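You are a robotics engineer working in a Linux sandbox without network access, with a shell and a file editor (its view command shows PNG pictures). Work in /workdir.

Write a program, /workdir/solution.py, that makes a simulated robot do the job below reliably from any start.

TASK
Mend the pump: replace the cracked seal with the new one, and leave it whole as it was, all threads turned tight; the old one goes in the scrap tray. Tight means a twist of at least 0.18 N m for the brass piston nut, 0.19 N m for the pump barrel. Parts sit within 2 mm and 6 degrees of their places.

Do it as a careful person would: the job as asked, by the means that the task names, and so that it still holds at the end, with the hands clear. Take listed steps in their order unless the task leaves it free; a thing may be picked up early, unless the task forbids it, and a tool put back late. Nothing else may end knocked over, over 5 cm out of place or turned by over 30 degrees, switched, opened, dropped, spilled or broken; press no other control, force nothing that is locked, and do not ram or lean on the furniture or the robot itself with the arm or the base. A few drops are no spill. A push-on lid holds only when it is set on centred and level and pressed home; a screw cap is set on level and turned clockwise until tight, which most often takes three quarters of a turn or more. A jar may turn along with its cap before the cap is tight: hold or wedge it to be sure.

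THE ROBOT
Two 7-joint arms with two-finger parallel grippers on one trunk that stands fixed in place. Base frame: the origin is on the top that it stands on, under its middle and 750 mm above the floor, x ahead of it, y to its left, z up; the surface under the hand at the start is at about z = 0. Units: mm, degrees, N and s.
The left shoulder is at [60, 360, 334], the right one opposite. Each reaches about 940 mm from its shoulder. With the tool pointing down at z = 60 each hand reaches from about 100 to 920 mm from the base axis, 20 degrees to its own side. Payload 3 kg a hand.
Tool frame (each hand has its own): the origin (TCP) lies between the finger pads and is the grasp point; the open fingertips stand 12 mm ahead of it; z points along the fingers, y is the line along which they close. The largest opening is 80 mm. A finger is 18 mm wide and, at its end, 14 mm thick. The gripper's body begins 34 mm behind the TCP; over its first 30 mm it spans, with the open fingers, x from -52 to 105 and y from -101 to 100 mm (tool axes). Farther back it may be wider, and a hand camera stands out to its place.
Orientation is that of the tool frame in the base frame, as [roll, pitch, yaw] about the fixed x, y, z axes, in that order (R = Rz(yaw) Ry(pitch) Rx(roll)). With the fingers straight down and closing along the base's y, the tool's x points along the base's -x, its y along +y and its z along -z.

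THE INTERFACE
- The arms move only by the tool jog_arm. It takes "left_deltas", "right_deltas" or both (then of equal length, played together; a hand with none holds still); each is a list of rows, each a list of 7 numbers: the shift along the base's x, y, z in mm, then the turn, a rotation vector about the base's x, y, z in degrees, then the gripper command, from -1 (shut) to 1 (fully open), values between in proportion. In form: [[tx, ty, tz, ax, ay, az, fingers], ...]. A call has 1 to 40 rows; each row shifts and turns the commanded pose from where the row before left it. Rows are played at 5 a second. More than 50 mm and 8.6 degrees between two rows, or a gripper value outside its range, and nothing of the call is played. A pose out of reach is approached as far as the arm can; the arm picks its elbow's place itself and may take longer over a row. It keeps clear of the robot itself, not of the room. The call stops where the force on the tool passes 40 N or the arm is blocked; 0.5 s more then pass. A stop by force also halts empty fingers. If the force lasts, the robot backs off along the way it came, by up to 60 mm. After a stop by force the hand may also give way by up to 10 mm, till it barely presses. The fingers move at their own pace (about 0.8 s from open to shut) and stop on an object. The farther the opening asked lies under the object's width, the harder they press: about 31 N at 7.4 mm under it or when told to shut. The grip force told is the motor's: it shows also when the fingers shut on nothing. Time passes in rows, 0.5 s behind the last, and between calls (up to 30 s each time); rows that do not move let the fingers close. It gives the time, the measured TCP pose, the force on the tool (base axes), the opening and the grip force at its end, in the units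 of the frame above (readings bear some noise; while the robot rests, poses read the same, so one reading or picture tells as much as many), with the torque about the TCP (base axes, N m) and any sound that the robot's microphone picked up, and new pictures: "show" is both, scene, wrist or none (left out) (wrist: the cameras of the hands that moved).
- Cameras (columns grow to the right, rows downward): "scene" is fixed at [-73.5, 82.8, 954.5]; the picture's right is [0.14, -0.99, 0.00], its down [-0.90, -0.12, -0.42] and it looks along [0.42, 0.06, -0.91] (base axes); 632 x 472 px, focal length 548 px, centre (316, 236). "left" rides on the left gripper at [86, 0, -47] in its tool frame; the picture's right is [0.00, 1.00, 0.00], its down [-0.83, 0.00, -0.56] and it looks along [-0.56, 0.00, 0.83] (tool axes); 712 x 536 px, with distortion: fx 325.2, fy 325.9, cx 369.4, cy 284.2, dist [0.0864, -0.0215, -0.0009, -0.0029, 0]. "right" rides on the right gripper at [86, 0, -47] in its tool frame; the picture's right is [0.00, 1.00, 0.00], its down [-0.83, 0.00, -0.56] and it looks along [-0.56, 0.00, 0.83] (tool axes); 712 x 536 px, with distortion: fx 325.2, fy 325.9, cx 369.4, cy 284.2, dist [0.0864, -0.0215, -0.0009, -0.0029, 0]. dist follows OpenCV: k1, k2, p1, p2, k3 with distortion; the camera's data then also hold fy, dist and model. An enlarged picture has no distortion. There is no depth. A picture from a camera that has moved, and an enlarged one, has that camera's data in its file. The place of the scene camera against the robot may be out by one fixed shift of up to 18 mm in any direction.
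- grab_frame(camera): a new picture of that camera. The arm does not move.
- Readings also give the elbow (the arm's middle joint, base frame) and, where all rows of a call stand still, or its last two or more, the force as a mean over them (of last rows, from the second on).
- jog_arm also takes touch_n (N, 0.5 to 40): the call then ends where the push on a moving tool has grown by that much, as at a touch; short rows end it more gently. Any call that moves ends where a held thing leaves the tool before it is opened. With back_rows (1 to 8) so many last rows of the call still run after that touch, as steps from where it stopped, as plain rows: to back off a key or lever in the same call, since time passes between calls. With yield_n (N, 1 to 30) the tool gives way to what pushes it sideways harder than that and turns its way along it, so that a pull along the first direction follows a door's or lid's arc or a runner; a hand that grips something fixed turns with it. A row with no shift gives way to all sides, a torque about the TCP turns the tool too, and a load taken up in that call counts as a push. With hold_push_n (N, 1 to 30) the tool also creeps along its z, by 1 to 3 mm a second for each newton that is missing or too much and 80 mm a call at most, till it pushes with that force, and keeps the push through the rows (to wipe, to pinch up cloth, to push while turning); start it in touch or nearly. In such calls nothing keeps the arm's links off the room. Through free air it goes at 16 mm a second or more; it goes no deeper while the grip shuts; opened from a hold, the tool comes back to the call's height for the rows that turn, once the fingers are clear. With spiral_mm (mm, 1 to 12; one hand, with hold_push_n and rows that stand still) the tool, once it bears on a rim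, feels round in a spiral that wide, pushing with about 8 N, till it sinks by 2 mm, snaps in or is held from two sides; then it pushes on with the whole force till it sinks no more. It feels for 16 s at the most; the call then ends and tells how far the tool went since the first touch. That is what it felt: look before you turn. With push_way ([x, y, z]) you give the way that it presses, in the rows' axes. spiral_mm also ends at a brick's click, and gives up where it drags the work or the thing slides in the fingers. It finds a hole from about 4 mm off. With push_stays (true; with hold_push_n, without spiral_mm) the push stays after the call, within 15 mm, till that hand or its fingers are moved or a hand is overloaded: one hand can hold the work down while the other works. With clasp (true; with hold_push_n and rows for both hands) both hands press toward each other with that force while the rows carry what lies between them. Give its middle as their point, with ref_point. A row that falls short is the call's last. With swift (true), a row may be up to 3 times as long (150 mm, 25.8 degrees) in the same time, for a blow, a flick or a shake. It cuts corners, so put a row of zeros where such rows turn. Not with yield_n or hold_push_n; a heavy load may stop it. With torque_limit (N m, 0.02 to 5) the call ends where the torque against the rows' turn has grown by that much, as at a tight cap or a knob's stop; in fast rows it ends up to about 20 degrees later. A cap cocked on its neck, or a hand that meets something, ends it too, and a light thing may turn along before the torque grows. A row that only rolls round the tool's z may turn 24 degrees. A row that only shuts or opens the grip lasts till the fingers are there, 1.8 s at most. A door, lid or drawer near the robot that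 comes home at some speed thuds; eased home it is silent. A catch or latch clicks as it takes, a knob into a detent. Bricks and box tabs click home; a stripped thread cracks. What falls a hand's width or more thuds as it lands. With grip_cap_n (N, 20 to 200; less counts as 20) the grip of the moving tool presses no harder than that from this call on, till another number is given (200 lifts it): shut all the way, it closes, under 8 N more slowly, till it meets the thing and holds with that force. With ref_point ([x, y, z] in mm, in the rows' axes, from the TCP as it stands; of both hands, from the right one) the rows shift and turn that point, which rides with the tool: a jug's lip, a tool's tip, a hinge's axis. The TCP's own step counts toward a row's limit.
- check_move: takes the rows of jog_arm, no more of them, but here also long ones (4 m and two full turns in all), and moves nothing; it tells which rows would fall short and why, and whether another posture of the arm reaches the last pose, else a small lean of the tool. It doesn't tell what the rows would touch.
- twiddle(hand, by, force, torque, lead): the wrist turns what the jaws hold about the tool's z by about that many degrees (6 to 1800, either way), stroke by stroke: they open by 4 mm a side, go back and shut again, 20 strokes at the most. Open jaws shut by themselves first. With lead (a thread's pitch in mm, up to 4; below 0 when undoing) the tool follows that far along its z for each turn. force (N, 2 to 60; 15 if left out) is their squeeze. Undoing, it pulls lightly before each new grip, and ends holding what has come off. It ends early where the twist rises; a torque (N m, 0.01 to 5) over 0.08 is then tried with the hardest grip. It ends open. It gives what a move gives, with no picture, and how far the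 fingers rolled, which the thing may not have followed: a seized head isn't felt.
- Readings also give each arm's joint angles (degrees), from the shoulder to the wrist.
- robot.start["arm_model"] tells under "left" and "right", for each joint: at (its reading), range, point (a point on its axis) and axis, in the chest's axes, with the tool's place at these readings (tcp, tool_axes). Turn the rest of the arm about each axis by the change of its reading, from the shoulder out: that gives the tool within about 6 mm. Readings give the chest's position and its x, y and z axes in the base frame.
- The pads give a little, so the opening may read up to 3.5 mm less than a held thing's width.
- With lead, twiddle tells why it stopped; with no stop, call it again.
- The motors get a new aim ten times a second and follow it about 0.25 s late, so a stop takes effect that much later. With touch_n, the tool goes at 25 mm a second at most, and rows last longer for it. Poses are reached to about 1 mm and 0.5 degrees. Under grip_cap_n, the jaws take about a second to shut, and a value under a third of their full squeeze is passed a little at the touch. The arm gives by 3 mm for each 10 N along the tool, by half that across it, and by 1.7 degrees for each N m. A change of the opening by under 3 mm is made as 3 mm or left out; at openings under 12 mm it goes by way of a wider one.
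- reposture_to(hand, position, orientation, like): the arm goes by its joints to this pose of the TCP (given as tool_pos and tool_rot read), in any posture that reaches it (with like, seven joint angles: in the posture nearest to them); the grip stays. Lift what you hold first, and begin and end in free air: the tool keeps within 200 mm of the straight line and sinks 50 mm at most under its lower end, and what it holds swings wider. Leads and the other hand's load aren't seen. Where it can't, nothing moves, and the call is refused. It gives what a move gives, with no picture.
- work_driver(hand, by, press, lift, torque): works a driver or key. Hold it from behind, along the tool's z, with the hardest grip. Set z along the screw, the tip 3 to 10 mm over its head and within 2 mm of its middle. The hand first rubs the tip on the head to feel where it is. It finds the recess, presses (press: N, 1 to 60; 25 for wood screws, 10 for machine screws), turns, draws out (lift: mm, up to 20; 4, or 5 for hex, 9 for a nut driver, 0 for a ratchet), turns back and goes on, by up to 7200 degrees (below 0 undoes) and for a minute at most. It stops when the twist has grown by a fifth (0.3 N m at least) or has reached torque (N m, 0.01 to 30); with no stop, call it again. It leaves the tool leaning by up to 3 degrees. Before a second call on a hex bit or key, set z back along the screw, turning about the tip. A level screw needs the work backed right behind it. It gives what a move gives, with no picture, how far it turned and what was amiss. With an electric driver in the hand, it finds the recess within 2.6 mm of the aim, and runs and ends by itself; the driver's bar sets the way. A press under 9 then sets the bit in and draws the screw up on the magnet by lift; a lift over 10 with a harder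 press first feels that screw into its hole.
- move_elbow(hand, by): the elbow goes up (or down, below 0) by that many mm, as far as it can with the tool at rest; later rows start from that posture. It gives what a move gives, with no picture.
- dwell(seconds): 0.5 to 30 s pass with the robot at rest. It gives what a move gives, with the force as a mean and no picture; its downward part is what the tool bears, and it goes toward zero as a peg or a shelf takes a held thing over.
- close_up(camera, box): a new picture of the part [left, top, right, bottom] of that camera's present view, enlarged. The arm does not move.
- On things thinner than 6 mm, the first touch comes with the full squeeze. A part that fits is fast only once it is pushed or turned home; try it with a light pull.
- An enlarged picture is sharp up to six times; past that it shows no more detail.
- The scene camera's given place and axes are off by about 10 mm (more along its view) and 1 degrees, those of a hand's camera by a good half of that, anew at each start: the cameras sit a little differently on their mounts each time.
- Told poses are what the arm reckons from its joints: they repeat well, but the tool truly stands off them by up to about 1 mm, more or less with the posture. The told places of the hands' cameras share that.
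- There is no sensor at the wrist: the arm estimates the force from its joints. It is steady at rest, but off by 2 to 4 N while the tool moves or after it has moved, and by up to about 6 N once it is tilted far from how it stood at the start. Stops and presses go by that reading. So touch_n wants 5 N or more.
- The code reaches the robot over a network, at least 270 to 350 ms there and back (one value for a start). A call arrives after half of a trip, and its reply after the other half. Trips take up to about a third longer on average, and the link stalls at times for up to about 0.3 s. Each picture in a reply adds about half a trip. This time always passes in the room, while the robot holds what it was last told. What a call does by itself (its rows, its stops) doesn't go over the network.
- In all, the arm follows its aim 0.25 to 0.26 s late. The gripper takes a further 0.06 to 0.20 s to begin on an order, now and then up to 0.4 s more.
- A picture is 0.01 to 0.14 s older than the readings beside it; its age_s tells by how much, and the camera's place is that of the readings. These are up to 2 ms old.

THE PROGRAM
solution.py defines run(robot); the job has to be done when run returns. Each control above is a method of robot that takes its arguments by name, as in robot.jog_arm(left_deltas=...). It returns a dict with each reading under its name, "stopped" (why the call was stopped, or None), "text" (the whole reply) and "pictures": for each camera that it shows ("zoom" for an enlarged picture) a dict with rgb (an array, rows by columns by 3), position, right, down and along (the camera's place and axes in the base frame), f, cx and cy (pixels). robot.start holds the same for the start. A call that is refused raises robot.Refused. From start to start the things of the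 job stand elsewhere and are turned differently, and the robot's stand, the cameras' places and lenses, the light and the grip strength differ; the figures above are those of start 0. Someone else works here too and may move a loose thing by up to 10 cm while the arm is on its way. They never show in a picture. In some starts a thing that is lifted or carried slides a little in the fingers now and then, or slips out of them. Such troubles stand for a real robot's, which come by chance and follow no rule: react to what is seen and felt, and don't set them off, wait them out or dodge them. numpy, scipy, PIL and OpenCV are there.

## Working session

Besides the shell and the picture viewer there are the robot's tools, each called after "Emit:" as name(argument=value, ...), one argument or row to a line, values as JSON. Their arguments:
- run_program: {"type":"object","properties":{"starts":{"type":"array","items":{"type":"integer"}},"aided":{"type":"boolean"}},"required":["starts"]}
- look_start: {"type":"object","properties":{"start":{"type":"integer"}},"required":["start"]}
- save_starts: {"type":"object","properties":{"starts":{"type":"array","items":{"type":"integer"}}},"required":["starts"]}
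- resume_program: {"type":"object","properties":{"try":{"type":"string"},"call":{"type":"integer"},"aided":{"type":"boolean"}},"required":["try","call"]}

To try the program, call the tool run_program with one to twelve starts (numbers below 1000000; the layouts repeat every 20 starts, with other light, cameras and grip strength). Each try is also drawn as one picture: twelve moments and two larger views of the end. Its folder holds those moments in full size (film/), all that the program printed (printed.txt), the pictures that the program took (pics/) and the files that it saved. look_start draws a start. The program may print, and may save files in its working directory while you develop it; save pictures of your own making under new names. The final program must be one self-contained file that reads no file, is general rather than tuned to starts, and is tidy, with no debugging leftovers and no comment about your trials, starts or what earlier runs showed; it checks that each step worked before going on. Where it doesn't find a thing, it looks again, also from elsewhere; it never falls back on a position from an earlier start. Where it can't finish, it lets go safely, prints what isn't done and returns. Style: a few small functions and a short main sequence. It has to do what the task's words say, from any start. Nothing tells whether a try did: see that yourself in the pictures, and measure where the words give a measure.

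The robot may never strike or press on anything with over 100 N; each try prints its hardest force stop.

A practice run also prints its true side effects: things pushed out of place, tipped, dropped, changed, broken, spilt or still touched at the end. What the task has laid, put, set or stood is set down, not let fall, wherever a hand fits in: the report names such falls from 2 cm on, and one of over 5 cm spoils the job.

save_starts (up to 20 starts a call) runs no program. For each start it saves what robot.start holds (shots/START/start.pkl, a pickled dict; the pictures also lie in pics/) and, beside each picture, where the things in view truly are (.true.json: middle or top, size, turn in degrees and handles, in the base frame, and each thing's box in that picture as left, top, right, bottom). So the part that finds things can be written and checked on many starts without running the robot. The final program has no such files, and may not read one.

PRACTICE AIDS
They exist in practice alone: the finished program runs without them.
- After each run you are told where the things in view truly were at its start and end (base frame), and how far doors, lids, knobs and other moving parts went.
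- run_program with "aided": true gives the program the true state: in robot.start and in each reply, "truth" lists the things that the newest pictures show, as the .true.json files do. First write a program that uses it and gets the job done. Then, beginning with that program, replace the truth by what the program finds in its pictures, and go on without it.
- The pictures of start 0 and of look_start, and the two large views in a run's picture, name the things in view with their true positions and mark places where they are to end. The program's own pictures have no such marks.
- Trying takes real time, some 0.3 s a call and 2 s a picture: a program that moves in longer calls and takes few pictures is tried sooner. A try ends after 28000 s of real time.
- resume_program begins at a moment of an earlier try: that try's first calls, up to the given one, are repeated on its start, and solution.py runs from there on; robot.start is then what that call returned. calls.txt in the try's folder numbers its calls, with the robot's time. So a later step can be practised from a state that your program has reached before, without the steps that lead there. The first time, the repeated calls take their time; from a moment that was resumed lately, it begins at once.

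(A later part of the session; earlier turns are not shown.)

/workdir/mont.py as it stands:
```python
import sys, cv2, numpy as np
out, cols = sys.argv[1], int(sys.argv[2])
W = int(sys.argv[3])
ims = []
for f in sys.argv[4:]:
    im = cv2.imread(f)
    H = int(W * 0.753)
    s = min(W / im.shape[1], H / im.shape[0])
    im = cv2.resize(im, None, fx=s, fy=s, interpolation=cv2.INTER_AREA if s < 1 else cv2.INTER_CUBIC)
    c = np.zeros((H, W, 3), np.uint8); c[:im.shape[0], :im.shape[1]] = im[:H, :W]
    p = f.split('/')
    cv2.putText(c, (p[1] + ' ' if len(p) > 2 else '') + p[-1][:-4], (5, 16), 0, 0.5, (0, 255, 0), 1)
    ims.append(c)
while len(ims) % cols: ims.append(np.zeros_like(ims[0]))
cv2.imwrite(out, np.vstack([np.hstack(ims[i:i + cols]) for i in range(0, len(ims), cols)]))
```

View /workdir/tmp/a.png

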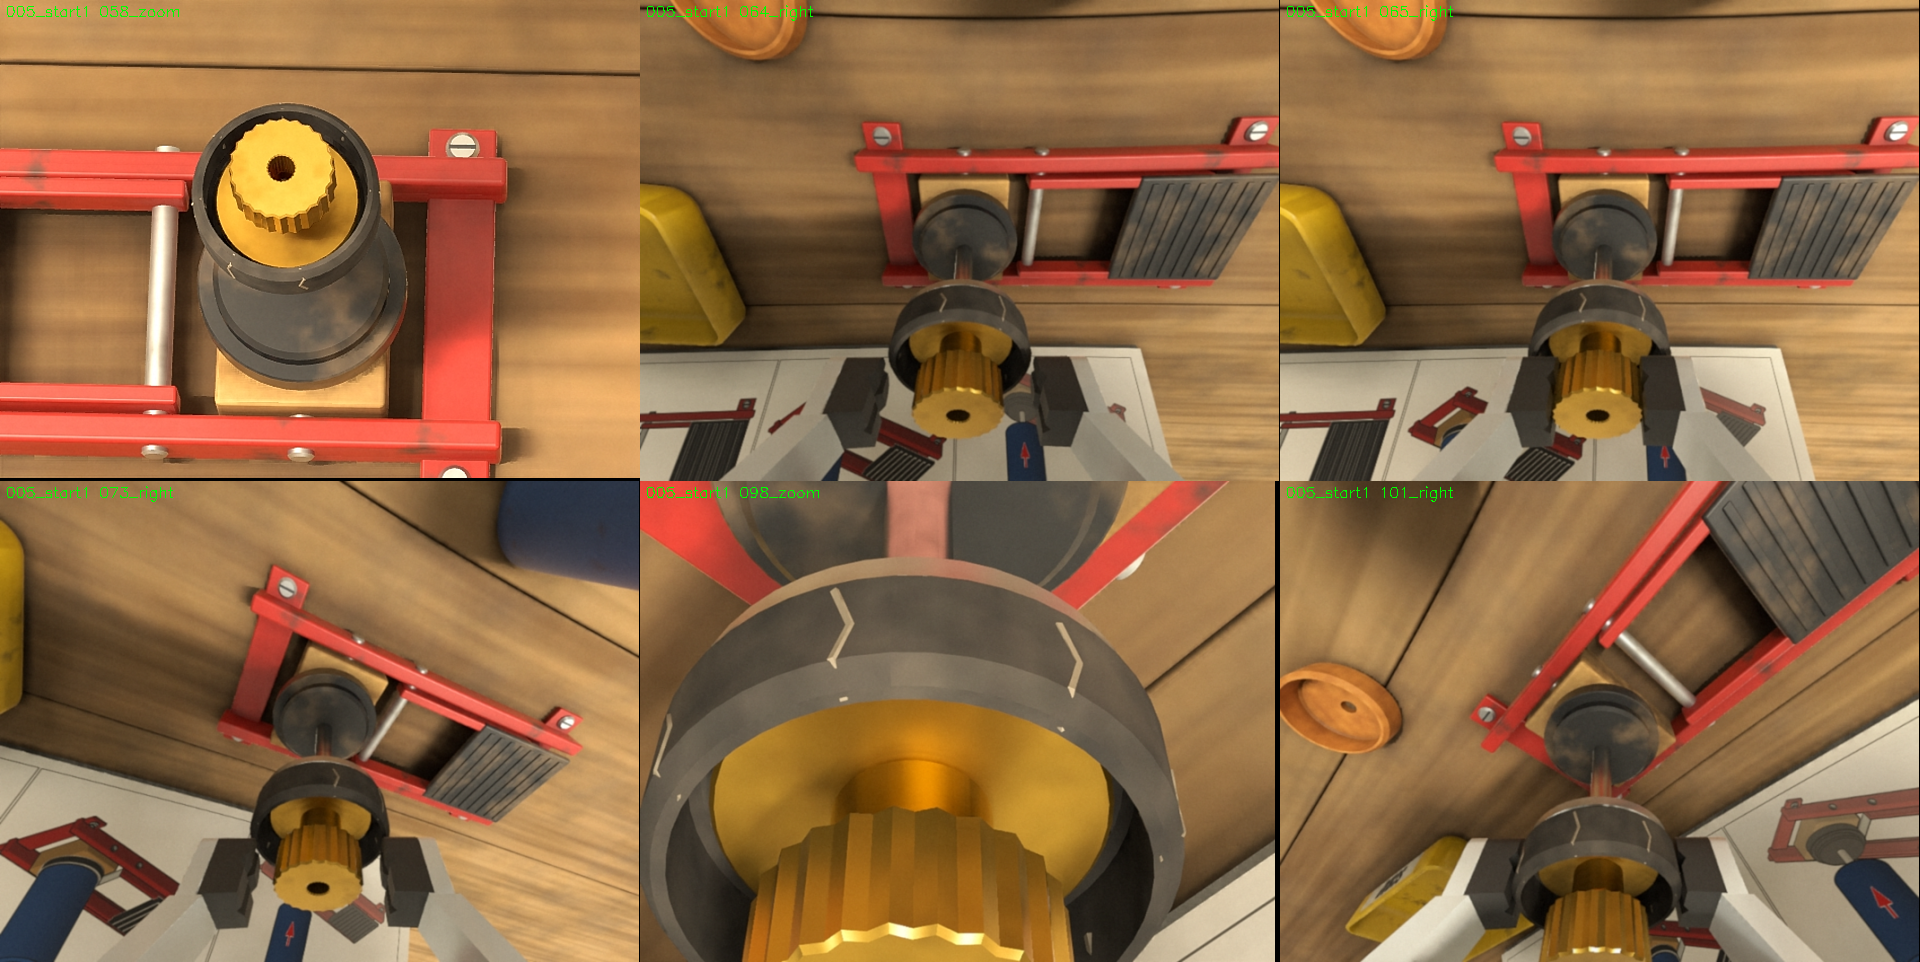

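View /workdir/runs/005_start1/film.png

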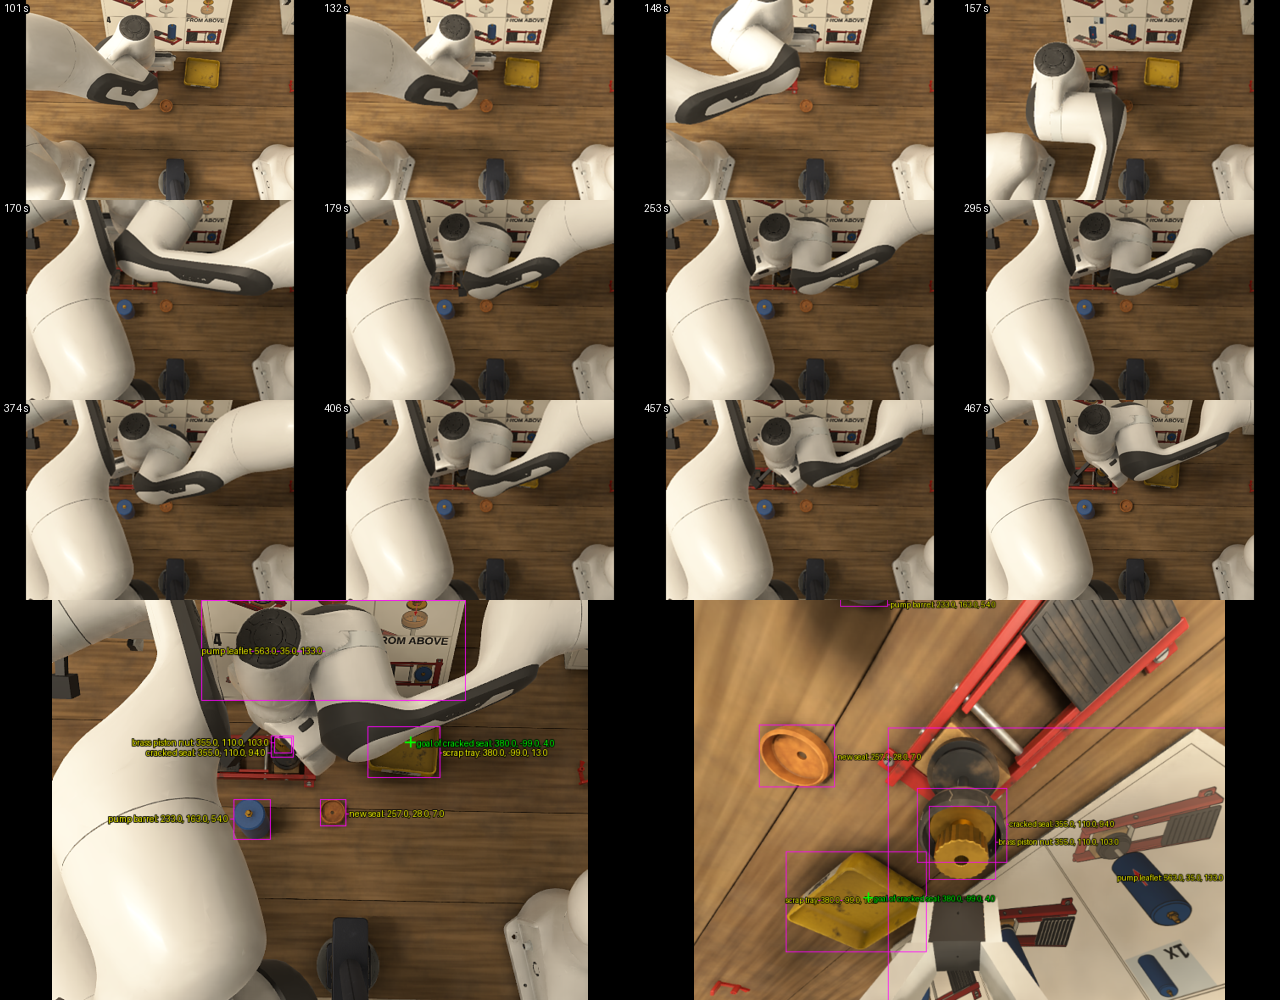

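```bash
cd /workdir; cat > lib.py <<'EOF'
import numpy as np, cv2, pickle, time
from scipy.spatial.transform import Rotation as Rot
np.set_printoptions(suppress=True, precision=2, linewidth=200)

def down(yaw=0.0):
    return Rot.from_euler('z', yaw, degrees=True) * Rot.from_euler('xyz', [180, 0, 180], degrees=True)

class Arm:
    def __init__(s, robot, side):
        s.robot, s.side = robot, side
        s.sign = 1 if side == 'left' else -1
        s.take(robot.start)
        s.grip = 1.0 if s.r[side + '_finger_force'] < 5 else -1.0
        s.sync()
    def sync(s):
        s.aim = s.pos.copy(); s.aim_rot = s.rot
    def take(s, r):
        s.r = r
        s.pos = np.array(r[s.side + '_tool_pos'], float)
        s.rot = Rot.from_euler('xyz', r[s.side + '_tool_rot'], degrees=True)
        s.force = np.array(r[s.side + '_contact_force'], float)
        s.torque = np.array(r[s.side + '_torque'], float)
        s.width = r[s.side + '_width']
        s.joints = r[s.side + '_joint angles']
        return r
    @property
    def yaw(s):
        m = s.aim_rot.as_matrix()
        return np.degrees(np.arctan2(-m[1, 0], -m[0, 0]))
    def rows(s, pos=None, rot=None, step=45, astep=8.4):
        d = np.zeros(3) if pos is None else np.array(pos, float) - s.aim
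        a = np.zeros(3) if rot is None else (rot * s.aim_rot.inv()).as_rotvec(degrees=True)
        n = int(max(1, np.ceil(np.linalg.norm(d) / step), np.ceil(np.linalg.norm(a) / astep)))
        return [[*map(float, d / n), *map(float, a / n), s.grip]] * n
    def jog(s, rows, **kw):
        r = s.take(s.robot.jog_arm(**{s.side + '_deltas': rows}, **kw))
        for row in rows:
            s.aim = s.aim + row[:3]; s.aim_rot = Rot.from_rotvec(row[3:6], degrees=True) * s.aim_rot
        if r['stopped'] or 'hold_push_n' in kw: s.sync()
        return r
    def go(s, pos=None, rot=None, step=45, astep=8.4, **kw):
        rows = s.rows(pos, rot, step, astep)
        for i in range(0, len(rows), 40):
            r = s.jog(rows[i:i + 40], **kw)
            if r['stopped']: break
        return r
    def roll_rows(s, deg, astep=23.5):
        n = int(max(1, np.ceil(abs(deg) / astep)))
        ax = -s.aim_rot.as_matrix()[:, 2] * deg / n
        return [[0, 0, 0, *map(float, ax), s.grip]] * n
    def roll(s, deg, astep=23.5, **kw):
        return s.jog(s.roll_rows(deg, astep), **kw)
    def fingers(s, width, **kw):
        s.grip = float(np.clip(width / 40 - 1, -1, 1))
        return s.jog([[0, 0, 0, 0, 0, 0, s.grip]], **kw)
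    def say(s, tag):
        r = s.r
        m = s.rot.as_matrix()
        print(tag, 't=%.1f' % r['clock'], 'pos', s.pos, 'err', s.pos - s.aim, 'yaw %.1f' % np.degrees(np.arctan2(-m[1, 0], -m[0, 0])), 'lean', np.degrees(m[:2, 2]).round(1), 'F', s.force, 'T', s.torque, 'w', s.width, r[s.side + '_finger_force'], 'q', np.round(s.joints).astype(int), 'STOP' if r['stopped'] else '', r['stopped'] or '')
    def extra(s):
        keys = ('clock', 'left_', 'right_', 'chest')
        print('   >>', ' | '.join(l for l in s.r['text'].split('\n') if not l.startswith(keys)))

def truth(r, skip=('leaf', 'tray', 'lever', 'gear', 'new')):
    for t in r.get('truth', []):
        if not any(k in t['name'] for k in skip): print('     ', t['name'], t['centre'], 'yaw', t['yaw'], 'tilt', t['tilt'], t['foot_top_z'])
EOF
cat > solution.py <<'EOF'
import sys; sys.path.insert(0, '/workdir')
from lib import *
def probe(robot):
    L = Arm(robot, 'left'); R = Arm(robot, 'right')
    L.go([420, 330, 330]); L.say('l')
    R.go([300, -100, 350]); R.say('r')
    R.go([200, -40, 330], down(180)); R.say('r')
    robot.grab_frame(camera='right')
    for yaw in range(-180, 180, 30):
        rows = R.rows([220, 10, 260], down(yaw), 1000, 90)
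        rows += [[-115, 0, 0, 0, 0, 0, 1]] + [[0, 0, -37, 0, 0, 0, 1]] * 4
        r = robot.check_move(right_deltas=rows)
        print(yaw, len(rows), r['text'][:900].replace('\n', ' | '))
    print(r.keys())
def unscrew(A, xy, z, width, pitch, n):
    for k in range(n):
        A.fingers(width + 10)
        A.go([*xy, z]);
        A.roll(A.sign * (-A.sign * 140 - 45 - A.joints[6])); A.say('back')
        A.fingers(0); A.say('grip')
        if k == 0:
            for i in range(5):
                A.roll(8, 4); A.say(' loosen')
            A.go(A.aim + [0, 0, 2]); A.roll(240)
        else:
            A.go(A.aim + [0, 0, 2]); A.roll(280)
        A.say('turned')
        z0 = A.pos[2]
        A.go(A.aim + [0, 0, 4], step=2, show='wrist'); A.say('pull'); truth(A.r)
        if A.pos[2] - z0 > 3: return True
        A.go(A.aim - [0, 0, 5])
        z += pitch * 280 / 360
def run(robot):
    t = {t['name']: t for t in robot.start['truth']}
    if t['pump barrel']['centre'][0] < 150: return probe(robot)
    L = Arm(robot, 'left'); R = Arm(robot, 'right')
    L.go([420, 420, 330]); L.say('l')
    R.go([355, 110, 320]); R.say('r')
    R.go([355, 110, 150]); R.say('r')
    R.go([355, 110, 112], step=15); R.say('r')
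    if not unscrew(R, (355, 110), 112, 51, 2, 6): return
    z = R.pos[2]
    R.go([355, 110, 215], step=15); R.say('up')
    R.go([220, 130, 215], down(0)); R.say('over')
    R.go([220, 130, 95]); R.say('over')
    R.go([220, 130, 70], touch_n=6, step=3); R.say('down')
    R.fingers(80); R.go([220, 130, 170]); R.fingers(40)
    R.go([355, 110, 170]); R.go([355, 110, 125]); R.go([355, 110, 114.5], step=5); R.say('nut')
    unscrew(R, (355, 110), 114.5, 25, 1, 3)
EOF
```

```text
(no output)
```

Emit:
run_program(
  starts=[1,2],
  aided=true,
)

```text
start 1: the program ran to its end; ended at 104 s after 62 calls; force stops 0; side effects: none; picture: runs/006_start1/film.png
truly, at the start (base frame, mm): new seal middle [257.0, 28.0, 7.0], turned -112.0 degrees; pump barrel middle [355.0, 110.0, 84.0], turned -90.0 degrees; scrap tray top [380.0, -99.0, 4.0], turned -96.0 degrees; pump leaflet middle [563.0, 35.0, 133.0], turned -90.0 degrees; scrap tray middle [380.0, -99.0, 13.0], turned -96.0 degrees
truly, at the end (base frame, mm): new seal middle [257.0, 28.0, 7.0], turned -112.0 degrees; brass piston nut middle [355.0, 110.0, 103.0], turned -90.0 degrees; pump barrel middle [278.0, 120.0, 54.0], turned -5.0 degrees; cracked seal middle [355.0, 110.0, 94.0], turned -90.0 degrees; scrap tray middle [380.0, -99.0, 13.0], turned -96.0 degrees; pump leaflet middle [563.0, 35.0, 133.0], turned -90.0 degrees
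  122  -43   57 -191]  
over t=72.7 pos [280.  120.3 215.9] err [60.  -9.7  0.9] yaw -37.8 lean [ 0.1 -0.1] F [ 0.8  2.3 -2.2] T [-0.09  0.3  -0.13] w 50.0 26.7 q [  -9   98  105  123  -89  107 -209]  
over t=74.3 pos [277.2 120.2  95. ] err [57.2 -9.8  0. ] yaw -38.3 lean [ 0.1 -0.1] F [ 1.3  0.2 -1.8] T [ 0.13  0.36 -0.04] w 50.0 27.3 q [ -12   99   89  125  -98   95 -209]  
down t=76.1 pos [277.2 120.4  84.2] err [57.2 -9.6 14.2] yaw -38.8 lean [ 0.6 -0.1] F [-1.7 -0.1 -0.5] T [ 0.34  0.07 -0.16] w 50.0 27.2 q [ -12   99   88  125  -99   94 -208]  
nut t=84.4 pos [287.1 119.  128.8] err [-67.9   9.   14.3] yaw -39.3 lean [ 0.5 -0. ] F [1.9 0.1 0.7] T [ 0.2   0.61 -0.03] w 39.9 0.0 q [ -13   92   91  125  -91   92 -209]  
back t=90.1 pos [286.9 118.7 128.4] err [-68.1   8.7  13.9] yaw 17.0 lean [0.5 0.4] F [1.1 1.1 0.5] T [0.16 0.28 0.02] w 35.1 0.2 q [-11  64  80 126 -74  67  92]  
grip t=91.6 pos [287.  118.7 128.4] err [-68.    8.7  13.9] yaw 17.4 lean [0.5 0.5] F [1.5 1.  0.7] T [0.2  0.32 0.03] w 0.0 20.9 q [-11  64  80 126 -74  67  92]  
 loosen t=92.9 pos [287.  118.7 128.4] err [-68.    8.7  13.9] yaw 25.3 lean [0.4 0.5] F [ 1.2  0.8 -0.5] T [0.17 0.37 0.05] w 0.0 20.7 q [-11  64  80 126 -74  67  84]  
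 loosen t=94.1 pos [287.  118.8 129.5] err [-68.    8.8  15. ] yaw 33.6 lean [0.3 0.6] F [ 1.1  1.1 -0.7] T [ 0.1   0.28 -0.07] w 0.0 20.6 q [-11  65  81 126 -75  68  76]  
 loosen t=95.4 pos [287.1 118.6 129.2] err [-67.9   8.6  14.7] yaw 41.4 lean [0.3 0.6] F [ 1.   1.9 -0.4] T [ 0.05  0.32 -0.05] w 0.0 21.0 q [-11  65  81 126 -75  68  68]  
 loosen t=96.6 pos [287.1 118.5 128.8] err [-67.9   8.5  14.3] yaw 49.6 lean [0.2 0.6] F [ 0.8  0.8 -0.6] T [ 0.17  0.28 -0.2 ] w 0.0 21.1 q [-12  67  81 126 -76  69  60]  
 loosen t=97.8 pos [287.  118.6 128.8] err [-68.    8.6  14.3] yaw 57.3 lean [0.2 0.6] F [-1.1  0.9 -0.4] T [ 0.16  0.17 -0.11] w 0.0 21.4 q [-12  67  81 126 -76  70  53]  
turned t=102.0 pos [287.  118.3 131. ] err [-68.    8.3  14.5] yaw -62.0 lean [ 0.3 -0.2] F [3.6 0.5 0.7] T [ 0.15  0.52 -0.06] w 0.0 21.4 q [ -13   80   87  125  -84   82 -186]  
pull t=103.3 pos [286.9 118.7 134.8] err [-68.1   8.7  14.3] yaw -62.4 lean [ 0.3 -0.2] F [ 3.2  0.4 -0.1] T [ 0.22  0.5  -0.19] w 0.0 21.0 q [ -13   80   87  125  -83   82 -186]  
      brass piston nut [355.0, 110.0, 103.0] yaw -90.0 tilt 0 [90.0, 116.0]
      pump barrel [278.0, 120.0, 54.0] yaw -5.0 tilt 0 [0.0, 108.0]
      cracked seal [355.0, 110.0, 94.0] yaw -90.0 tilt 0 [87.0, 101.0]

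start 2: the program ran to its end; ended at 14 s after 16 calls; force stops 0; side effects: none; picture: runs/006_start2/film.png
truly, at the start (base frame, mm): new seal middle [175.0, 97.0, 7.0], turned -91.0 degrees; pump barrel middle [105.0, 10.0, 84.0], turned -90.0 degrees; scrap tray top [65.0, -180.0, 4.0], turned -149.0 degrees; pump leaflet middle [367.0, 96.0, 133.0], turned -87.0 degrees
truly, at the end (base frame, mm): new seal middle [175.0, 97.0, 7.0], turned -91.0 degrees; pump barrel middle [105.0, 10.0, 84.0], turned -90.0 degrees; scrap tray top [65.0, -180.0, 4.0], turned -149.0 degrees; pump leaflet middle [367.0, 96.0, 133.0], turned -87.0 degrees; scrap tray middle [65.0, -180.0, 13.0], turned -149.0 degrees
l t=2.5 pos [420.7 329.2 330.2] err [ 0.7 -0.8  0.2] yaw 0.1 lean [ 0. -0.] F [ 0.  -0.4  0.7] T [ 0.   -0.12  0.01] w 80.0 0.0 q [ 16 -34 -10 151  -6  62  10]  
r t=4.2 pos [299.2 -99.9 349.8] err [-0.8  0.1 -0.2] yaw 0.0 lean [ 0.2 -0.2] F [-0.2  0.6 -0.3] T [ 0.07 -0.07 -0.07] w 80.0 0.0 q [ 42 -36   5 150   3  66  45]  
r t=9.4 pos [200.5 -40.7 330.4] err [ 0.5 -0.7  0.4] yaw -179.8 lean [0.1 0.2] F [-0.1 -1.6 -0.7] T [ 0.36  0.03 -0.27] w 80.0 0.0 q [  88  -38  -20  153  -14   64 -102]  
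-180 6 every row is in reach
-150 6 every row is in reach
-120 6 every row is in reach
-90 7 right hand would fall short: row 7 (row 7: the arm would meet the robot's body; short by 6.0 mm and 0.0 degrees; no clear posture reaches the last pose from here; it does with the tool turned by [0.0, 15.0, 0.0] degrees about the base axes)
-60 7 every row is in reach
-30 7 every row is in reach
0 7 right hand would fall short: row 2, 3, 4, 5, 6, 7 (row 2: joint 2, 7 at its end (1 is at the shoulder); short by 14.0 mm and 30.0 degrees; no clear posture reaches the last pose from here; it does with the tool turned by [-15.0, 0.0, 0.0] degrees about the base axes)
30 7 every row is in reach
60 7 every row is in reach
90 7 right hand would fall short: row 7 (row 7: the arm would meet the robot's body; short by 6.0 mm and 0.0 degrees; no clear posture reaches the last pose from here; it does with the tool turned by [-15.0, 0.0, 0.0] degrees about the base axes)
120 6 every row is in reach
150 6 every row is in reach
dict_keys(['stopped', 'text', 'every row is in reach', 'truth', 'pictures'])
```

```bash
cd /workdir; for D in $(ls -d runs/* | tail -2); do echo $D; cut -c1-700 $D/printed.txt; done
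```

```text
runs/006_start1
l t=1.7 pos [419.3 420.3 329.8] err [-0.7  0.3 -0.2] yaw -0.1 lean [-0.  -0.1] F [ 0.8 -2.  -0.6] T [0.22 0.14 0.04] w 80.0 0.1 q [ -1 -33  -8 151  -5  62  -6]  
r t=4.3 pos [354.3 109.9 320.1] err [-0.7 -0.1  0.1] yaw 0.0 lean [ 0.  -0.1] F [1.  0.9 1.5] T [ 0.17  0.31 -0.03] w 80.0 0.0 q [ 36   2  22 118  -1  60  58]  
r t=6.0 pos [353.9 110.  150.2] err [-1.1 -0.   0.2] yaw 0.0 lean [-0.  0.] F [1.4 2.4 0.3] T [-0.07  0.35 -0.05] w 80.0 0.1 q [ 38  18  20 126 -10  38  65]  
r t=7.5 pos [354.7 109.5 112.3] err [-0.3 -0.5  0.3] yaw 0.0 lean [-0.  0.] F [-0.2  1.5 -1. ] T [ 0.04  0.25 -0.05] w 80.0 0.1 q [ 39  22  18 126 -12  33  66]  
back t=11.0 pos [354.9 109.2 111.9] err [-0.1 -0.8 -0.1] yaw -28.9 lean [-0.1  0. ] F [ 1.4  1.4 -0.5] T [ 0.03  0.32 -0.04] w 60.9 0.1 q [ 44  22  13 126  -9  33  93]  
grip t=12.8 pos [355.1 109.8 112. ] err [ 0.1 -0.2  0. ] yaw -28.7 lean [-0.   0.1] F [ 4.4  2.2 -0.3] T [-0.07  0.32 -0.05] w 50.6 26.4 q [ 44  22  13 126  -9  33  93]  
 loosen t=14.0 pos [355.1 109.9 112.1] err [ 0.1 -0.1  0.1] yaw -21.1 lean [-0.1  0.1] F [5.4 1.7 1.3] T [ 0.07  0.26 -0.42] w 50.6 26.7 q [ 43  22  14 126 -10  33  86]  
 loosen t=15.3 pos [355.1 109.9 112.1] err [ 0.1 -0.1  0.1] yaw -12.9 lean [-0.1  0.1] F [5.4 1.6 1.3] T [ 0.18  0.38 -0.3 ] w 50.6 26.9 q [ 42  22  16 126 -11  33  78]  
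 loosen t=16.6 pos [355.1 110.  112.1] err [0.1 0.  0.1] yaw -4.8 lean [-0.1  0.1] F [5.4 2.5 1.5] T [-0.01  0.43 -0.3 ] w 50.6 27.1 q [ 40  22  17 126 -12  33  71]  
 loosen t=17.8 pos [355.1 110.  112.2] err [0.1 0.  0.2] yaw 3.5 lean [-0.1  0.1] F [5.  0.5 0.8] T [ 0.22  0.45 -0.18] w 50.6 27.0 q [ 39  22  18 126 -13  33  63]  
 loosen t=19.1 pos [355.2 110.3 112. ] err [0.2 0.3 0. ] yaw 11.3 lean [-0.1  0.1] F [5.5 0.3 0.2] T [ 0.29  0.4  -0.04] w 50.6 27.1 q [ 38  23  20 126 -14  33  56]  
turned t=23.5 pos [354.9 109.7 113.2] err [-0.1 -0.3 -0.8] yaw -108.4 lean [0.1 0.1] F [ 3.2  1.9 -1.6] T [ 0.03  0.54 -0.1 ] w 50.6 26.4 q [  -1   40   59  123  -50   46 -161]  
pull t=24.7 pos [354.9 109.7 113.2] err [-0.1 -0.3 -4.8] yaw -108.4 lean [0.1 0.1] F [  4.6   5.3 -11.5] T [ 0.08  0.5  -0.06] w 50.6 27.3 q [  -1   40   59  123  -50   46 -161]  
      pump barrel [355.0, 110.0, 85.0] yaw -170.0 tilt 0 [31.0, 139.0]
back t=31.3 pos [354.5 109.7 113.8] err [-0.5  -0.3   0.24] yaw -4.7 lean [0.  0.1] F [ 1.5  0.1 -1.9] T [ 0.14  0.41 -0.11] w 60.7 0.1 q [ 42  22  16 126 -10  33  70]  
grip t=33.2 pos [354.5 110.1 113.8] err [-0.5   0.1   0.24] yaw -4.4 lean [0.  0.2] F [ 1.3  0.  -1.8] T [ 0.09  0.41 -0.09] w 50.4 26.6 q [ 42  22  16 126 -11  33  70]  
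turned t=37.6 pos [354.8 110.4 115.1] err [-0.2   0.4  -0.46] yaw -84.2 lean [0.2 0. ] F [ 1.2  4.9 -7.2] T [ 0.11  0.31 -0.17] w 50.4 26.9 q [  -3   43   62  122  -54   48 -183]  
pull t=38.9 pos [354.8 110.4 115.1] err [-0.2   0.4  -4.46] yaw -84.2 lean [0.2 0. ] F [  2.3   7.8 -16.5] T [ 0.16  0.22 -0.12] w 50.4 26.7 q [  -3   43   62  122  -54   48 -183]  
      pump barrel [355.0, 110.0, 87.0] yaw 110.0 tilt 0 [33.0, 141.0]
back t=45.9 pos [354.6 109.6 115.4] err [-0.4  -0.4   0.29] yaw -2.7 lean [-0.2  0.1] F [1.8 1.2 0.9] T [ 0.01  0.49 -0.23] w 60.5 0.0 q [ 42  22  16 126 -10  33  67]  
grip t=47.6 pos [354.5 110.2 115.3] err [-0.5   0.2   0.19] yaw -2.7 lean [-0.2  0.2] F [2.1 1.7 1.2] T [-0.02  0.5  -0.19] w 51.0 27.1 q [ 42  22  16 126 -10  33  68]  
turned t=52.0 pos [354.8 110.3 116.6] err [-0.2   0.3  -0.51] yaw -82.4 lean [ 0.2 -0.1] F [-0.8  0.7 -3.4] T [ 0.27  0.18 -0.16] w 51.0 27.0 q [  -3   43   62  122  -53   49 -185]  
pull t=53.3 pos [354.8 110.3 116.6] err [-0.2   0.3  -4.51] yaw -82.6 lean [ 0.2 -0.1] F [  1.    5.4 -14.1] T [ 0.28  0.15 -0.13] w 51.0 26.7 q [  -3   43   62  122  -53   49 -185]  
      pump barrel [355.0, 110.0, 88.0] yaw 31.0 tilt 0 [34.0, 142.0]
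back t=60.3 pos [354.8 109.5 116.8] err [-0.2  -0.5   0.13] yaw -3.0 lean [0.  0.1] F [0.2 1.1 1.6] T [-0.01  0.38 -0.03] w 60.9 0.1 q [ 42  21  15 126 -10  33  68]  
grip t=62.0 pos [354.5 110.  116.8] err [-0.5   0.    0.13] yaw -2.5 lean [0.  0.1] F [0.  1.3 1.8] T [ 0.    0.28 -0.01] w 50.2 26.5 q [ 42  21  16 126 -10  33  68]  
turned t=66.4 pos [355.  110.  118.6] err [ 0.    0.   -0.07] yaw -82.5 lean [-0.1 -0. ] F [-0.6  2.  -1.1] T [-0.05  0.13 -0.03] w 50.2 27.4 q [  -4   43   63  122  -53   49 -185]  
pull t=67.7 pos [355.  109.8 122.6] err [ 0.   -0.2  -0.07] yaw -82.5 lean [ 0.1 -0.1] F [-0.3  0.9 -1.1] T [ 0.04  0.25 -0.12] w 50.2 26.8 q [  -4   43   64  122  -53   50 -185]  
      pump barrel [355.0, 109.0, 93.0] yaw -49.0 tilt 0 [39.0, 147.0]
up t=70.1 pos [354.  109.6 215.7] err [-1.  -0.4  0.7] yaw -82.5 lean [ 0.  -0.1] F [-0.2  0.1 -2.6] T [ 0.16  0.17 -0.17] w 50.2 27.1 q [ -14   36   77  122  -43   57 -191]  
over t=72.7 pos [280.  120.3 215.9] err [60.  -9.7  0.9] yaw -37.8 lean [ 0.1 -0.1] F [ 0.8  2.3 -2.2] T [-0.09  0.3  -0.13] w 50.0 26.7 q [  -9   98  105  123  -89  107 -209]  
over t=74.3 pos [277.2 120.2  95. ] err [57.2 -9.8  0. ] yaw -38.3 lean [ 0.1 -0.1] F [ 1.3  0.2 -1.8] T [ 0.13  0.36 -0.04] w 50.0 27.3 q [ -12   99   89  125  -98   95 -209]  
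down t=76.1 pos [277.2 120.4  84.2] err [57.2 -9.6 14.2] yaw -38.8 lean [ 0.6 -0.1] F [-1.7 -0.1 -0.5] T [ 0.34  0.07 -0.16] w 50.0 27.2 q [ -12   99   88  125  -99   94 -208]  
nut t=84.4 pos [287.1 119.  128.8] err [-67.9   9.   14.3] yaw -39.3 lean [ 0.5 -0. ] F [1.9 0.1 0.7] T [ 0.2   0.61 -0.03] w 39.9 0.0 q [ -13   92   91  125  -91   92 -209]  
back t=90.1 pos [286.9 118.7 128.4] err [-68.1   8.7  13.9] yaw 17.0 lean [0.5 0.4] F [1.1 1.1 0.5] T [0.16 0.28 0.02] w 35.1 0.2 q [-11  64  80 126 -74  67  92]  
grip t=91.6 pos [287.  118.7 128.4] err [-68.    8.7  13.9] yaw 17.4 lean [0.5 0.5] F [1.5 1.  0.7] T [0.2  0.32 0.03] w 0.0 20.9 q [-11  64  80 126 -74  67  92]  
 loosen t=92.9 pos [287.  118.7 128.4] err [-68.    8.7  13.9] yaw 25.3 lean [0.4 0.5] F [ 1.2  0.8 -0.5] T [0.17 0.37 0.05] w 0.0 20.7 q [-11  64  80 126 -74  67  84]  
 loosen t=94.1 pos [287.  118.8 129.5] err [-68.    8.8  15. ] yaw 33.6 lean [0.3 0.6] F [ 1.1  1.1 -0.7] T [ 0.1   0.28 -0.07] w 0.0 20.6 q [-11  65  81 126 -75  68  76]  
 loosen t=95.4 pos [287.1 118.6 129.2] err [-67.9   8.6  14.7] yaw 41.4 lean [0.3 0.6] F [ 1.   1.9 -0.4] T [ 0.05  0.32 -0.05] w 0.0 21.0 q [-11  65  81 126 -75  68  68]  
 loosen t=96.6 pos [287.1 118.5 128.8] err [-67.9   8.5  14.3] yaw 49.6 lean [0.2 0.6] F [ 0.8  0.8 -0.6] T [ 0.17  0.28 -0.2 ] w 0.0 21.1 q [-12  67  81 126 -76  69  60]  
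 loosen t=97.8 pos [287.  118.6 128.8] err [-68.    8.6  14.3] yaw 57.3 lean [0.2 0.6] F [-1.1  0.9 -0.4] T [ 0.16  0.17 -0.11] w 0.0 21.4 q [-12  67  81 126 -76  70  53]  
turned t=102.0 pos [287.  118.3 131. ] err [-68.    8.3  14.5] yaw -62.0 lean [ 0.3 -0.2] F [3.6 0.5 0.7] T [ 0.15  0.52 -0.06] w 0.0 21.4 q [ -13   80   87  125  -84   82 -186]  
pull t=103.3 pos [286.9 118.7 134.8] err [-68.1   8.7  14.3] yaw -62.4 lean [ 0.3 -0.2] F [ 3.2  0.4 -0.1] T [ 0.22  0.5  -0.19] w 0.0 21.0 q [ -13   80   87  125  -83   82 -186]  
      brass piston nut [355.0, 110.0, 103.0] yaw -90.0 tilt 0 [90.0, 116.0]
      pump barrel [278.0, 120.0, 54.0] yaw -5.0 tilt 0 [0.0, 108.0]
      cracked seal [355.0, 110.0, 94.0] yaw -90.0 tilt 0 [87.0, 101.0]
runs/006_start2
l t=2.5 pos [420.7 329.2 330.2] err [ 0.7 -0.8  0.2] yaw 0.1 lean [ 0. -0.] F [ 0.  -0.4  0.7] T [ 0.   -0.12  0.01] w 80.0 0.0 q [ 16 -34 -10 151  -6  62  10]  
r t=4.2 pos [299.2 -99.9 349.8] err [-0.8  0.1 -0.2] yaw 0.0 lean [ 0.2 -0.2] F [-0.2  0.6 -0.3] T [ 0.07 -0.07 -0.07] w 80.0 0.0 q [ 42 -36   5 150   3  66  45]  
r t=9.4 pos [200.5 -40.7 330.4] err [ 0.5 -0.7  0.4] yaw -179.8 lean [0.1 0.2] F [-0.1 -1.6 -0.7] T [ 0.36  0.03 -0.27] w 80.0 0.0 q [  88  -38  -20  153  -14   64 -102]  
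-180 6 every row is in reach
-150 6 every row is in reach
-120 6 every row is in reach
-90 7 right hand would fall short: row 7 (row 7: the arm would meet the robot's body; short by 6.0 mm and 0.0 degrees; no clear posture reaches the last pose from here; it does with the tool turned by [0.0, 15.0, 0.0] degrees about the base axes)
-60 7 every row is in reach
-30 7 every row is in reach
0 7 right hand would fall short: row 2, 3, 4, 5, 6, 7 (row 2: joint 2, 7 at its end (1 is at the shoulder); short by 14.0 mm and 30.0 degrees; no clear posture reaches the last pose from here; it does with the tool turned by [-15.0, 0.0, 0.0] degrees about the base axes)
30 7 every row is in reach
60 7 every row is in reach
90 7 right hand would fall short: row 7 (row 7: the arm would meet the robot's body; short by 6.0 mm and 0.0 degrees; no clear posture reaches the last pose from here; it does with the tool turned by [-15.0, 0.0, 0.0] degrees about the base axes)
120 6 every row is in reach
150 6 every row is in reach
dict_keys(['stopped', 'text', 'every row is in reach', 'truth', 'pictures'])
```

```bash
cd /workdir; grep -n "70.1 s" runs/006_start1/calls.txt; python3 - <<'EOF'
import re
s=open('lib.py').read()
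s=s.replace('''    def roll_rows(''','''    def az(s, p):
        return np.degrees(np.arctan2(p[1] - 360 * s.sign, p[0] - 60))
    def wrist(s):
        """yaw against the arm's plane, unwrapped by the last joint"""
        w = s.yaw - s.az(s.aim)
        return w + 360 * np.round((s.sign * s.joints[6] - w) / 360)
    def to(s, pos=None, yaw=None, w=None, step=45, **kw):
        pos = s.aim if pos is None else np.array(pos, float)
        now = s.wrist() + s.az(s.aim)
        if w is not None: yaw = w + s.az(pos)
        elif yaw is None: yaw = now
        else:
            mid = s.az(pos) - 45 * s.sign
            yaw = yaw + 360 * np.round((mid - yaw) / 360)
        turn = yaw - now
        d = pos - s.aim
        lean = (down(s.yaw) * s.aim_rot.inv()).as_rotvec(degrees=True)
        pure = np.linalg.norm(d) < 1e-6 and np.linalg.norm(lean) < 1e-3
        n = int(max(1, np.ceil(np.linalg.norm(d) / step), np.ceil((abs(turn) + np.linalg.norm(lean)) / (23.5 if pure else 8.4))))
        rots = [Rot.from_euler('z', turn * k / n, degrees=True) * Rot.from_rotvec(lean * k / n, degrees=True) for k in range(n + 1)]
        rows = [[*map(float, d / n), *map(float, (b * a.inv()).as_rotvec(degrees=True)), s.grip] for a, b in zip(rots, rots[1:])]
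        for i in range(0, len(rows), 40):
            r = s.jog(rows[i:i + 40], **kw)
            if r['stopped']: break
        return r
    def settle(s, xy, tol=0.25, n=4):
        for i in range(n):
            e = np.array(xy) - s.pos[:2]
            if np.linalg.norm(e) < tol: break
            s.go(s.aim + [*e, 0]); s.say('   settle')
    def roll_rows(''')
s=s.replace("if r['stopped'] or 'hold_push_n' in kw: s.sync()","if r['stopped'] or 'hold_push_n' in kw or 'short' in r['text']:\n            s.sync(); s.extra()")
open('lib.py','w').write(s)
EOF
cat > solution.py <<'EOF'
import sys; sys.path.insert(0, '/workdir')
from lib import *
def unscrew(A, xy, z, width, pitch, n):
    for k in range(n):
        A.fingers(width + 10)
        A.to([*xy, z]);
        A.to(w=-75); A.say('back')
        A.fingers(0); A.say('grip')
        if k == 0:
            for i in range(6):
                A.roll(8, 4); A.say(' loosen')
            A.go(A.aim + [0, 0, 1]); A.roll(200)
        else:
            A.go(A.aim + [0, 0, 1]); A.roll(250)
        A.say('turned')
        z0 = A.pos[2]
        A.go(A.aim + [0, 0, 4], step=2, show='wrist'); A.say('pull'); truth(A.r)
        if A.pos[2] - z0 > 3: return True
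        A.go(A.aim - [0, 0, 4])
        z += pitch * 250 / 360
def run(robot):
    R = Arm(robot, 'right')
    R.to([215, 150, 215], 0); R.say('over')
    R.to([215, 150, 95]); R.say('over')
    R.to([215, 150, 70], touch_n=6, step=3); R.say('down')
    R.fingers(80); R.to([215, 150, 170]); R.fingers(40)
    R.to([355, 110, 170]); R.to([355, 110, 125]); R.to([355, 110, 114.5], step=5); R.say('nut')
    if not unscrew(R, (355, 110), 114.5, 25, 1, 7): return
    R.to([355, 110, 150], step=10, show='wrist'); R.say('up'); truth(R.r)
    robot.close_up(camera='right', box=[290, 230, 450, 350])
EOF
```

```text
41:41 70.1 s jog_arm
```

Emit:
resume_program(
  try="006_start1",
  call=41,
  aided=true,
)

```text
start 1: the program ran to its end; ended at 194 s after 71 calls; force stops 0; side effects: pump nut is still touched; picture: runs/007_start1/film.png
truly, at the start (base frame, mm): new seal middle [257.0, 28.0, 7.0], turned -112.0 degrees; pump barrel middle [355.0, 110.0, 84.0], turned -90.0 degrees; scrap tray top [380.0, -99.0, 4.0], turned -96.0 degrees; pump leaflet middle [563.0, 35.0, 133.0], turned -90.0 degrees; scrap tray middle [380.0, -99.0, 13.0], turned -96.0 degrees
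truly, at the end (base frame, mm): new seal middle [257.0, 28.0, 7.0], turned -112.0 degrees; brass piston nut middle [355.0, 110.0, 108.0], turned 160.0 degrees; pump barrel middle [215.0, 150.0, 54.0], turned 34.0 degrees; cracked seal middle [355.0, 110.0, 94.0], turned -90.0 degrees; scrap tray top [380.0, -99.0, 4.0], turned -96.0 degrees; pump leaflet middle [563.0, 35.0, 133.0], turned -90.0 degrees; scrap tray middle [380.0, -99.0, 13.0], turned -96.0 degrees
.3] T [ 0.16  0.39 -0.11] w 23.7 27.1 q [ 29  23  28 126 -19  35  88]  
turned t=162.3 pos [354.6 109.5 118.5] err [-0.4  -0.5   0.22] yaw -127.2 lean [ 0.2 -0. ] F [-2.4  0.9 -2.3] T [0.15 0.57 0.16] w 23.5 26.5 q [  -6   46   66  122  -58   52 -138]  
pull t=163.7 pos [354.6 109.5 118.5] err [-0.4  -0.5  -3.78] yaw -127.2 lean [ 0.2 -0. ] F [ -1.1   4.8 -12.8] T [0.2  0.54 0.12] w 23.5 27.2 q [  -6   46   66  122  -57   52 -138]  
      brass piston nut [355.0, 110.0, 106.0] yaw 16.0 tilt 0 [93.0, 119.0]
      pump barrel [215.0, 150.0, 54.0] yaw 34.0 tilt 0 [0.0, 108.0]
      cracked seal [355.0, 110.0, 94.0] yaw -90.0 tilt 0 [87.0, 101.0]
back t=171.5 pos [355.5 109.5 118.2] err [ 0.5  -0.5   0.23] yaw -18.0 lean [-0.2  0.1] F [0.4 1.4 1.4] T [ 0.2   0.24 -0.14] w 34.6 0.0 q [ 30  23  28 126 -18  35  88]  
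grip t=173.1 pos [355.4 109.9 118.4] err [ 0.4  -0.1   0.43] yaw -17.5 lean [-0.2  0.1] F [0.6 3.1 1.2] T [ 0.16  0.21 -0.2 ] w 23.5 27.6 q [ 30  23  28 126 -18  35  88]  
turned t=177.2 pos [354.5 109.7 119.2] err [-0.5  -0.3   0.23] yaw -127.2 lean [ 0.2 -0. ] F [-1.9 -0.2 -1.1] T [ 0.17  0.33 -0.11] w 23.5 27.2 q [  -7   47   67  122  -58   53 -138]  
pull t=178.4 pos [354.5 109.7 119.2] err [-0.5  -0.3  -3.77] yaw -127.2 lean [0.1 0. ] F [ -1.1   4.2 -11.4] T [ 0.25  0.28 -0.14] w 23.5 27.1 q [  -7   47   67  122  -58   52 -138]  
      brass piston nut [355.0, 110.0, 107.0] yaw -92.0 tilt 0 [94.0, 120.0]
      pump barrel [215.0, 150.0, 54.0] yaw 34.0 tilt 0 [0.0, 108.0]
      cracked seal [355.0, 110.0, 94.0] yaw -90.0 tilt 0 [87.0, 101.0]
back t=185.2 pos [355.2 110.  119.1] err [0.2  0.   0.43] yaw -17.9 lean [-0.1  0. ] F [ 0.6  1.1 -1. ] T [0.08 0.3  0.09] w 34.6 0.1 q [ 30  23  27 126 -18  35  88]  
grip t=186.9 pos [355.2 109.8 118.9] err [ 0.2  -0.2   0.23] yaw -17.5 lean [-0.1  0. ] F [ 0.8  1.5 -1.4] T [0.14 0.23 0.  ] w 23.7 27.1 q [ 30  23  27 126 -18  35  88]  
turned t=191.7 pos [354.7 109.9 120. ] err [-0.3  -0.1   0.33] yaw -127.1 lean [0.2 0.1] F [-2.3  2.5 -2.1] T [ 0.    0.36 -0.08] w 23.5 26.8 q [  -7   47   67  122  -58   53 -138]  
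pull t=193.0 pos [354.7 109.9 120. ] err [-0.3  -0.1  -3.67] yaw -127.1 lean [0.2 0.1] F [ -0.8   6.4 -12.5] T [ 0.05  0.33 -0.09] w 23.5 27.1 q [  -7   47   67  122  -58   53 -138]  
      brass piston nut [355.0, 110.0, 108.0] yaw 160.0 tilt 0 [95.0, 121.0]
      pump barrel [215.0, 150.0, 54.0] yaw 34.0 tilt 0 [0.0, 108.0]
      cracked seal [355.0, 110.0, 94.0] yaw -90.0 tilt 0 [87.0, 101.0]
```

```bash
cd /workdir; for D in $(ls -d runs/* | tail -1); do echo $D; cut -c1-220 $D/printed.txt | grep -v "cracked\|pump barrel" | head -24; done; python3 mont.py tmp/a.png 2 712 $(ls runs/006_start2/pics/*right.png | tail -1) $(ls $D/pics/*.png | tail -1)
```

```text
runs/007_start1
over t=77.8 pos [214.7 150.4 215.1] err [-0.3  0.4  0.1] yaw 0.5 lean [0.1 0. ] F [ 0.   2.1 -4. ] T [ 0.11  0.16 -0.06] w 50.2 27.3 q [ 31   9  42 129  -8  45  79]  
over t=79.2 pos [214.4 150.8  94.7] err [-0.6  0.8 -0.3] yaw 0.4 lean [0.1 0. ] F [ 0.5  1.9 -1.6] T [-0.02  0.35  0.01] w 50.2 27.1 q [ 39  25  32 130 -26  32  91]  
   >> right joints allow a turn about the tool's z of: [80.0, -320.0] | stopped in row 6 (right hand): the force on the tool changed by as much as was asked; the commanded pose now lies on the row's line, as far along as
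down t=81.5 pos [214.8 150.6  83.2] err [0. 0. 0.] yaw 0.4 lean [0.1 0. ] F [ 0.9  2.3 -0.9] T [-0.15  0.46 -0.03] w 50.0 26.6 q [ 40  27  31 129 -27  30  92] STOP stopped in row 6 (right hand): the force on the tool cha
nut t=90.0 pos [355.  109.5 114.7] err [ 0.  -0.5  0.2] yaw -0.0 lean [-0. -0.] F [-1.4  0.  -1.1] T [ 0.43  0.09 -0.05] w 39.9 0.0 q [ 28  24  29 126 -20  35  72]  
back t=93.5 pos [355.6 109.8 114.4] err [ 0.6 -0.2 -0.1] yaw -17.5 lean [0.  0.1] F [ 0.8  1.5 -0.9] T [ 0.07  0.29 -0.1 ] w 35.1 0.1 q [ 31  23  26 126 -18  34  88]  
grip t=94.8 pos [355.4 109.9 114.3] err [ 0.4 -0.1 -0.2] yaw -17.5 lean [0. 0.] F [ 0.7  1.7 -0.6] T [ 0.32  0.23 -0.07] w 23.5 27.3 q [ 31  23  26 126 -18  34  88]  
 loosen t=96.0 pos [355.5 110.  114.3] err [ 0.5  0.  -0.2] yaw -10.0 lean [-0.1  0. ] F [0.9 1.4 1.6] T [-0.02  0.25 -0.29] w 24.1 27.1 q [ 30  24  27 126 -19  34  81]  
 loosen t=97.3 pos [355.3 110.1 114.4] err [ 0.3  0.1 -0.1] yaw -1.7 lean [-0. -0.] F [0.3 2.  0.2] T [-0.22  0.13 -0.28] w 24.6 27.5 q [ 27  24  30 126 -21  35  74]  
 loosen t=98.6 pos [355.7 110.2 114.4] err [ 0.7  0.2 -0.1] yaw 6.6 lean [0.1 0. ] F [ 0.4  2.  -0.5] T [ 0.16  0.16 -0.23] w 24.6 27.1 q [ 26  25  31 126 -22  35  67]  
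 loosen t=99.8 pos [355.6 110.3 114.4] err [ 0.6  0.3 -0.1] yaw 14.9 lean [0.1 0. ] F [-0.2  1.3 -0.4] T [0.09 0.17 0.09] w 23.7 26.7 q [ 24  25  32 125 -23  35  59]  
 loosen t=101.0 pos [355.4 110.3 114.4] err [ 0.4  0.3 -0.1] yaw 21.9 lean [0.1 0. ] F [ 2.   0.9 -0.1] T [ 0.12  0.49 -0.48] w 23.9 26.7 q [ 23  25  34 125 -24  36  53]  
 loosen t=102.3 pos [355.6 110.5 114.3] err [ 0.6  0.5 -0.2] yaw 30.4 lean [0.2 0.1] F [1.9 3.9 0.4] T [ 0.27  0.49 -0.24] w 24.6 27.2 q [ 22  26  35 125 -26  36  45]  
turned t=106.1 pos [355.2 110.3 115.6] err [0.2 0.3 0.1] yaw -129.3 lean [0.3 0. ] F [1.1 2.9 1. ] T [ 0.17  0.66 -0.01] w 23.5 27.2 q [  -6   46   65  122  -57   51 -136]  
pull t=107.3 pos [355.2 110.3 115.6] err [ 0.2  0.3 -3.9] yaw -129.6 lean [0.3 0. ] F [ 2.7  5.8 -9. ] T [ 0.18  0.53 -0.04] w 23.5 26.9 q [  -6   46   65  122  -57   51 -136]  
      brass piston nut [355.0, 110.0, 103.0] yaw 86.0 tilt 0 [90.0, 116.0]
back t=113.9 pos [355.4 110.1 115.7] err [0.4  0.1  0.51] yaw -17.6 lean [-0.   0.3] F [-0.6 -0.2 -1. ] T [0.11 0.19 0.  ] w 34.6 0.0 q [ 30  23  27 126 -18  34  88]  
grip t=115.4 pos [355.2 110.  115.6] err [0.2  0.   0.41] yaw -17.6 lean [-0.   0.2] F [ 1.  -0.9  0.4] T [ 0.16  0.27 -0.08] w 23.9 27.4 q [ 30  23  27 126 -18  34  88]  
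turned t=119.5 pos [355.2 110.6 116.7] err [0.2  0.6  0.51] yaw -127.3 lean [ 0.2 -0.1] F [ 0.4  0.  -2.4] T [0.21 0.29 0.02] w 23.5 27.2 q [  -6   47   66  122  -58   52 -138]  
pull t=120.8 pos [355.2 110.6 116.7] err [ 0.2   0.6  -3.49] yaw -127.6 lean [ 0.  -0.1] F [  1.7   3.7 -12.6] T [0.2  0.31 0.  ] w 23.5 26.7 q [  -6   47   66  122  -58   52 -138]  
      brass piston nut [355.0, 110.0, 104.0] yaw -20.0 tilt 0 [91.0, 117.0]
back t=127.5 pos [355.  110.5 116.3] err [0.   0.5  0.41] yaw -17.7 lean [-0.2  0.2] F [ 1.5  1.  -2.6] T [ 0.15  0.33 -0.05] w 34.6 0.1 q [ 31  23  27 126 -18  34  88]  
grip t=128.9 pos [355.  110.  115.7] err [ 0.    0.   -0.19] yaw -17.3 lean [-0.2  0.2] F [ 1.4  0.4 -2.3] T [ 0.15  0.35 -0.08] w 23.7 27.2 q [ 30  23  27 126 -18  34  88]  
turned t=134.0 pos [354.9 110.3 117.1] err [-0.1   0.3   0.21] yaw -127.3 lean [ 0.3 -0.1] F [0.3 1.1 0.5] T [ 0.15  0.25 -0.02] w 23.5 26.6 q [  -6   47   66  122  -58   52 -138]  
```

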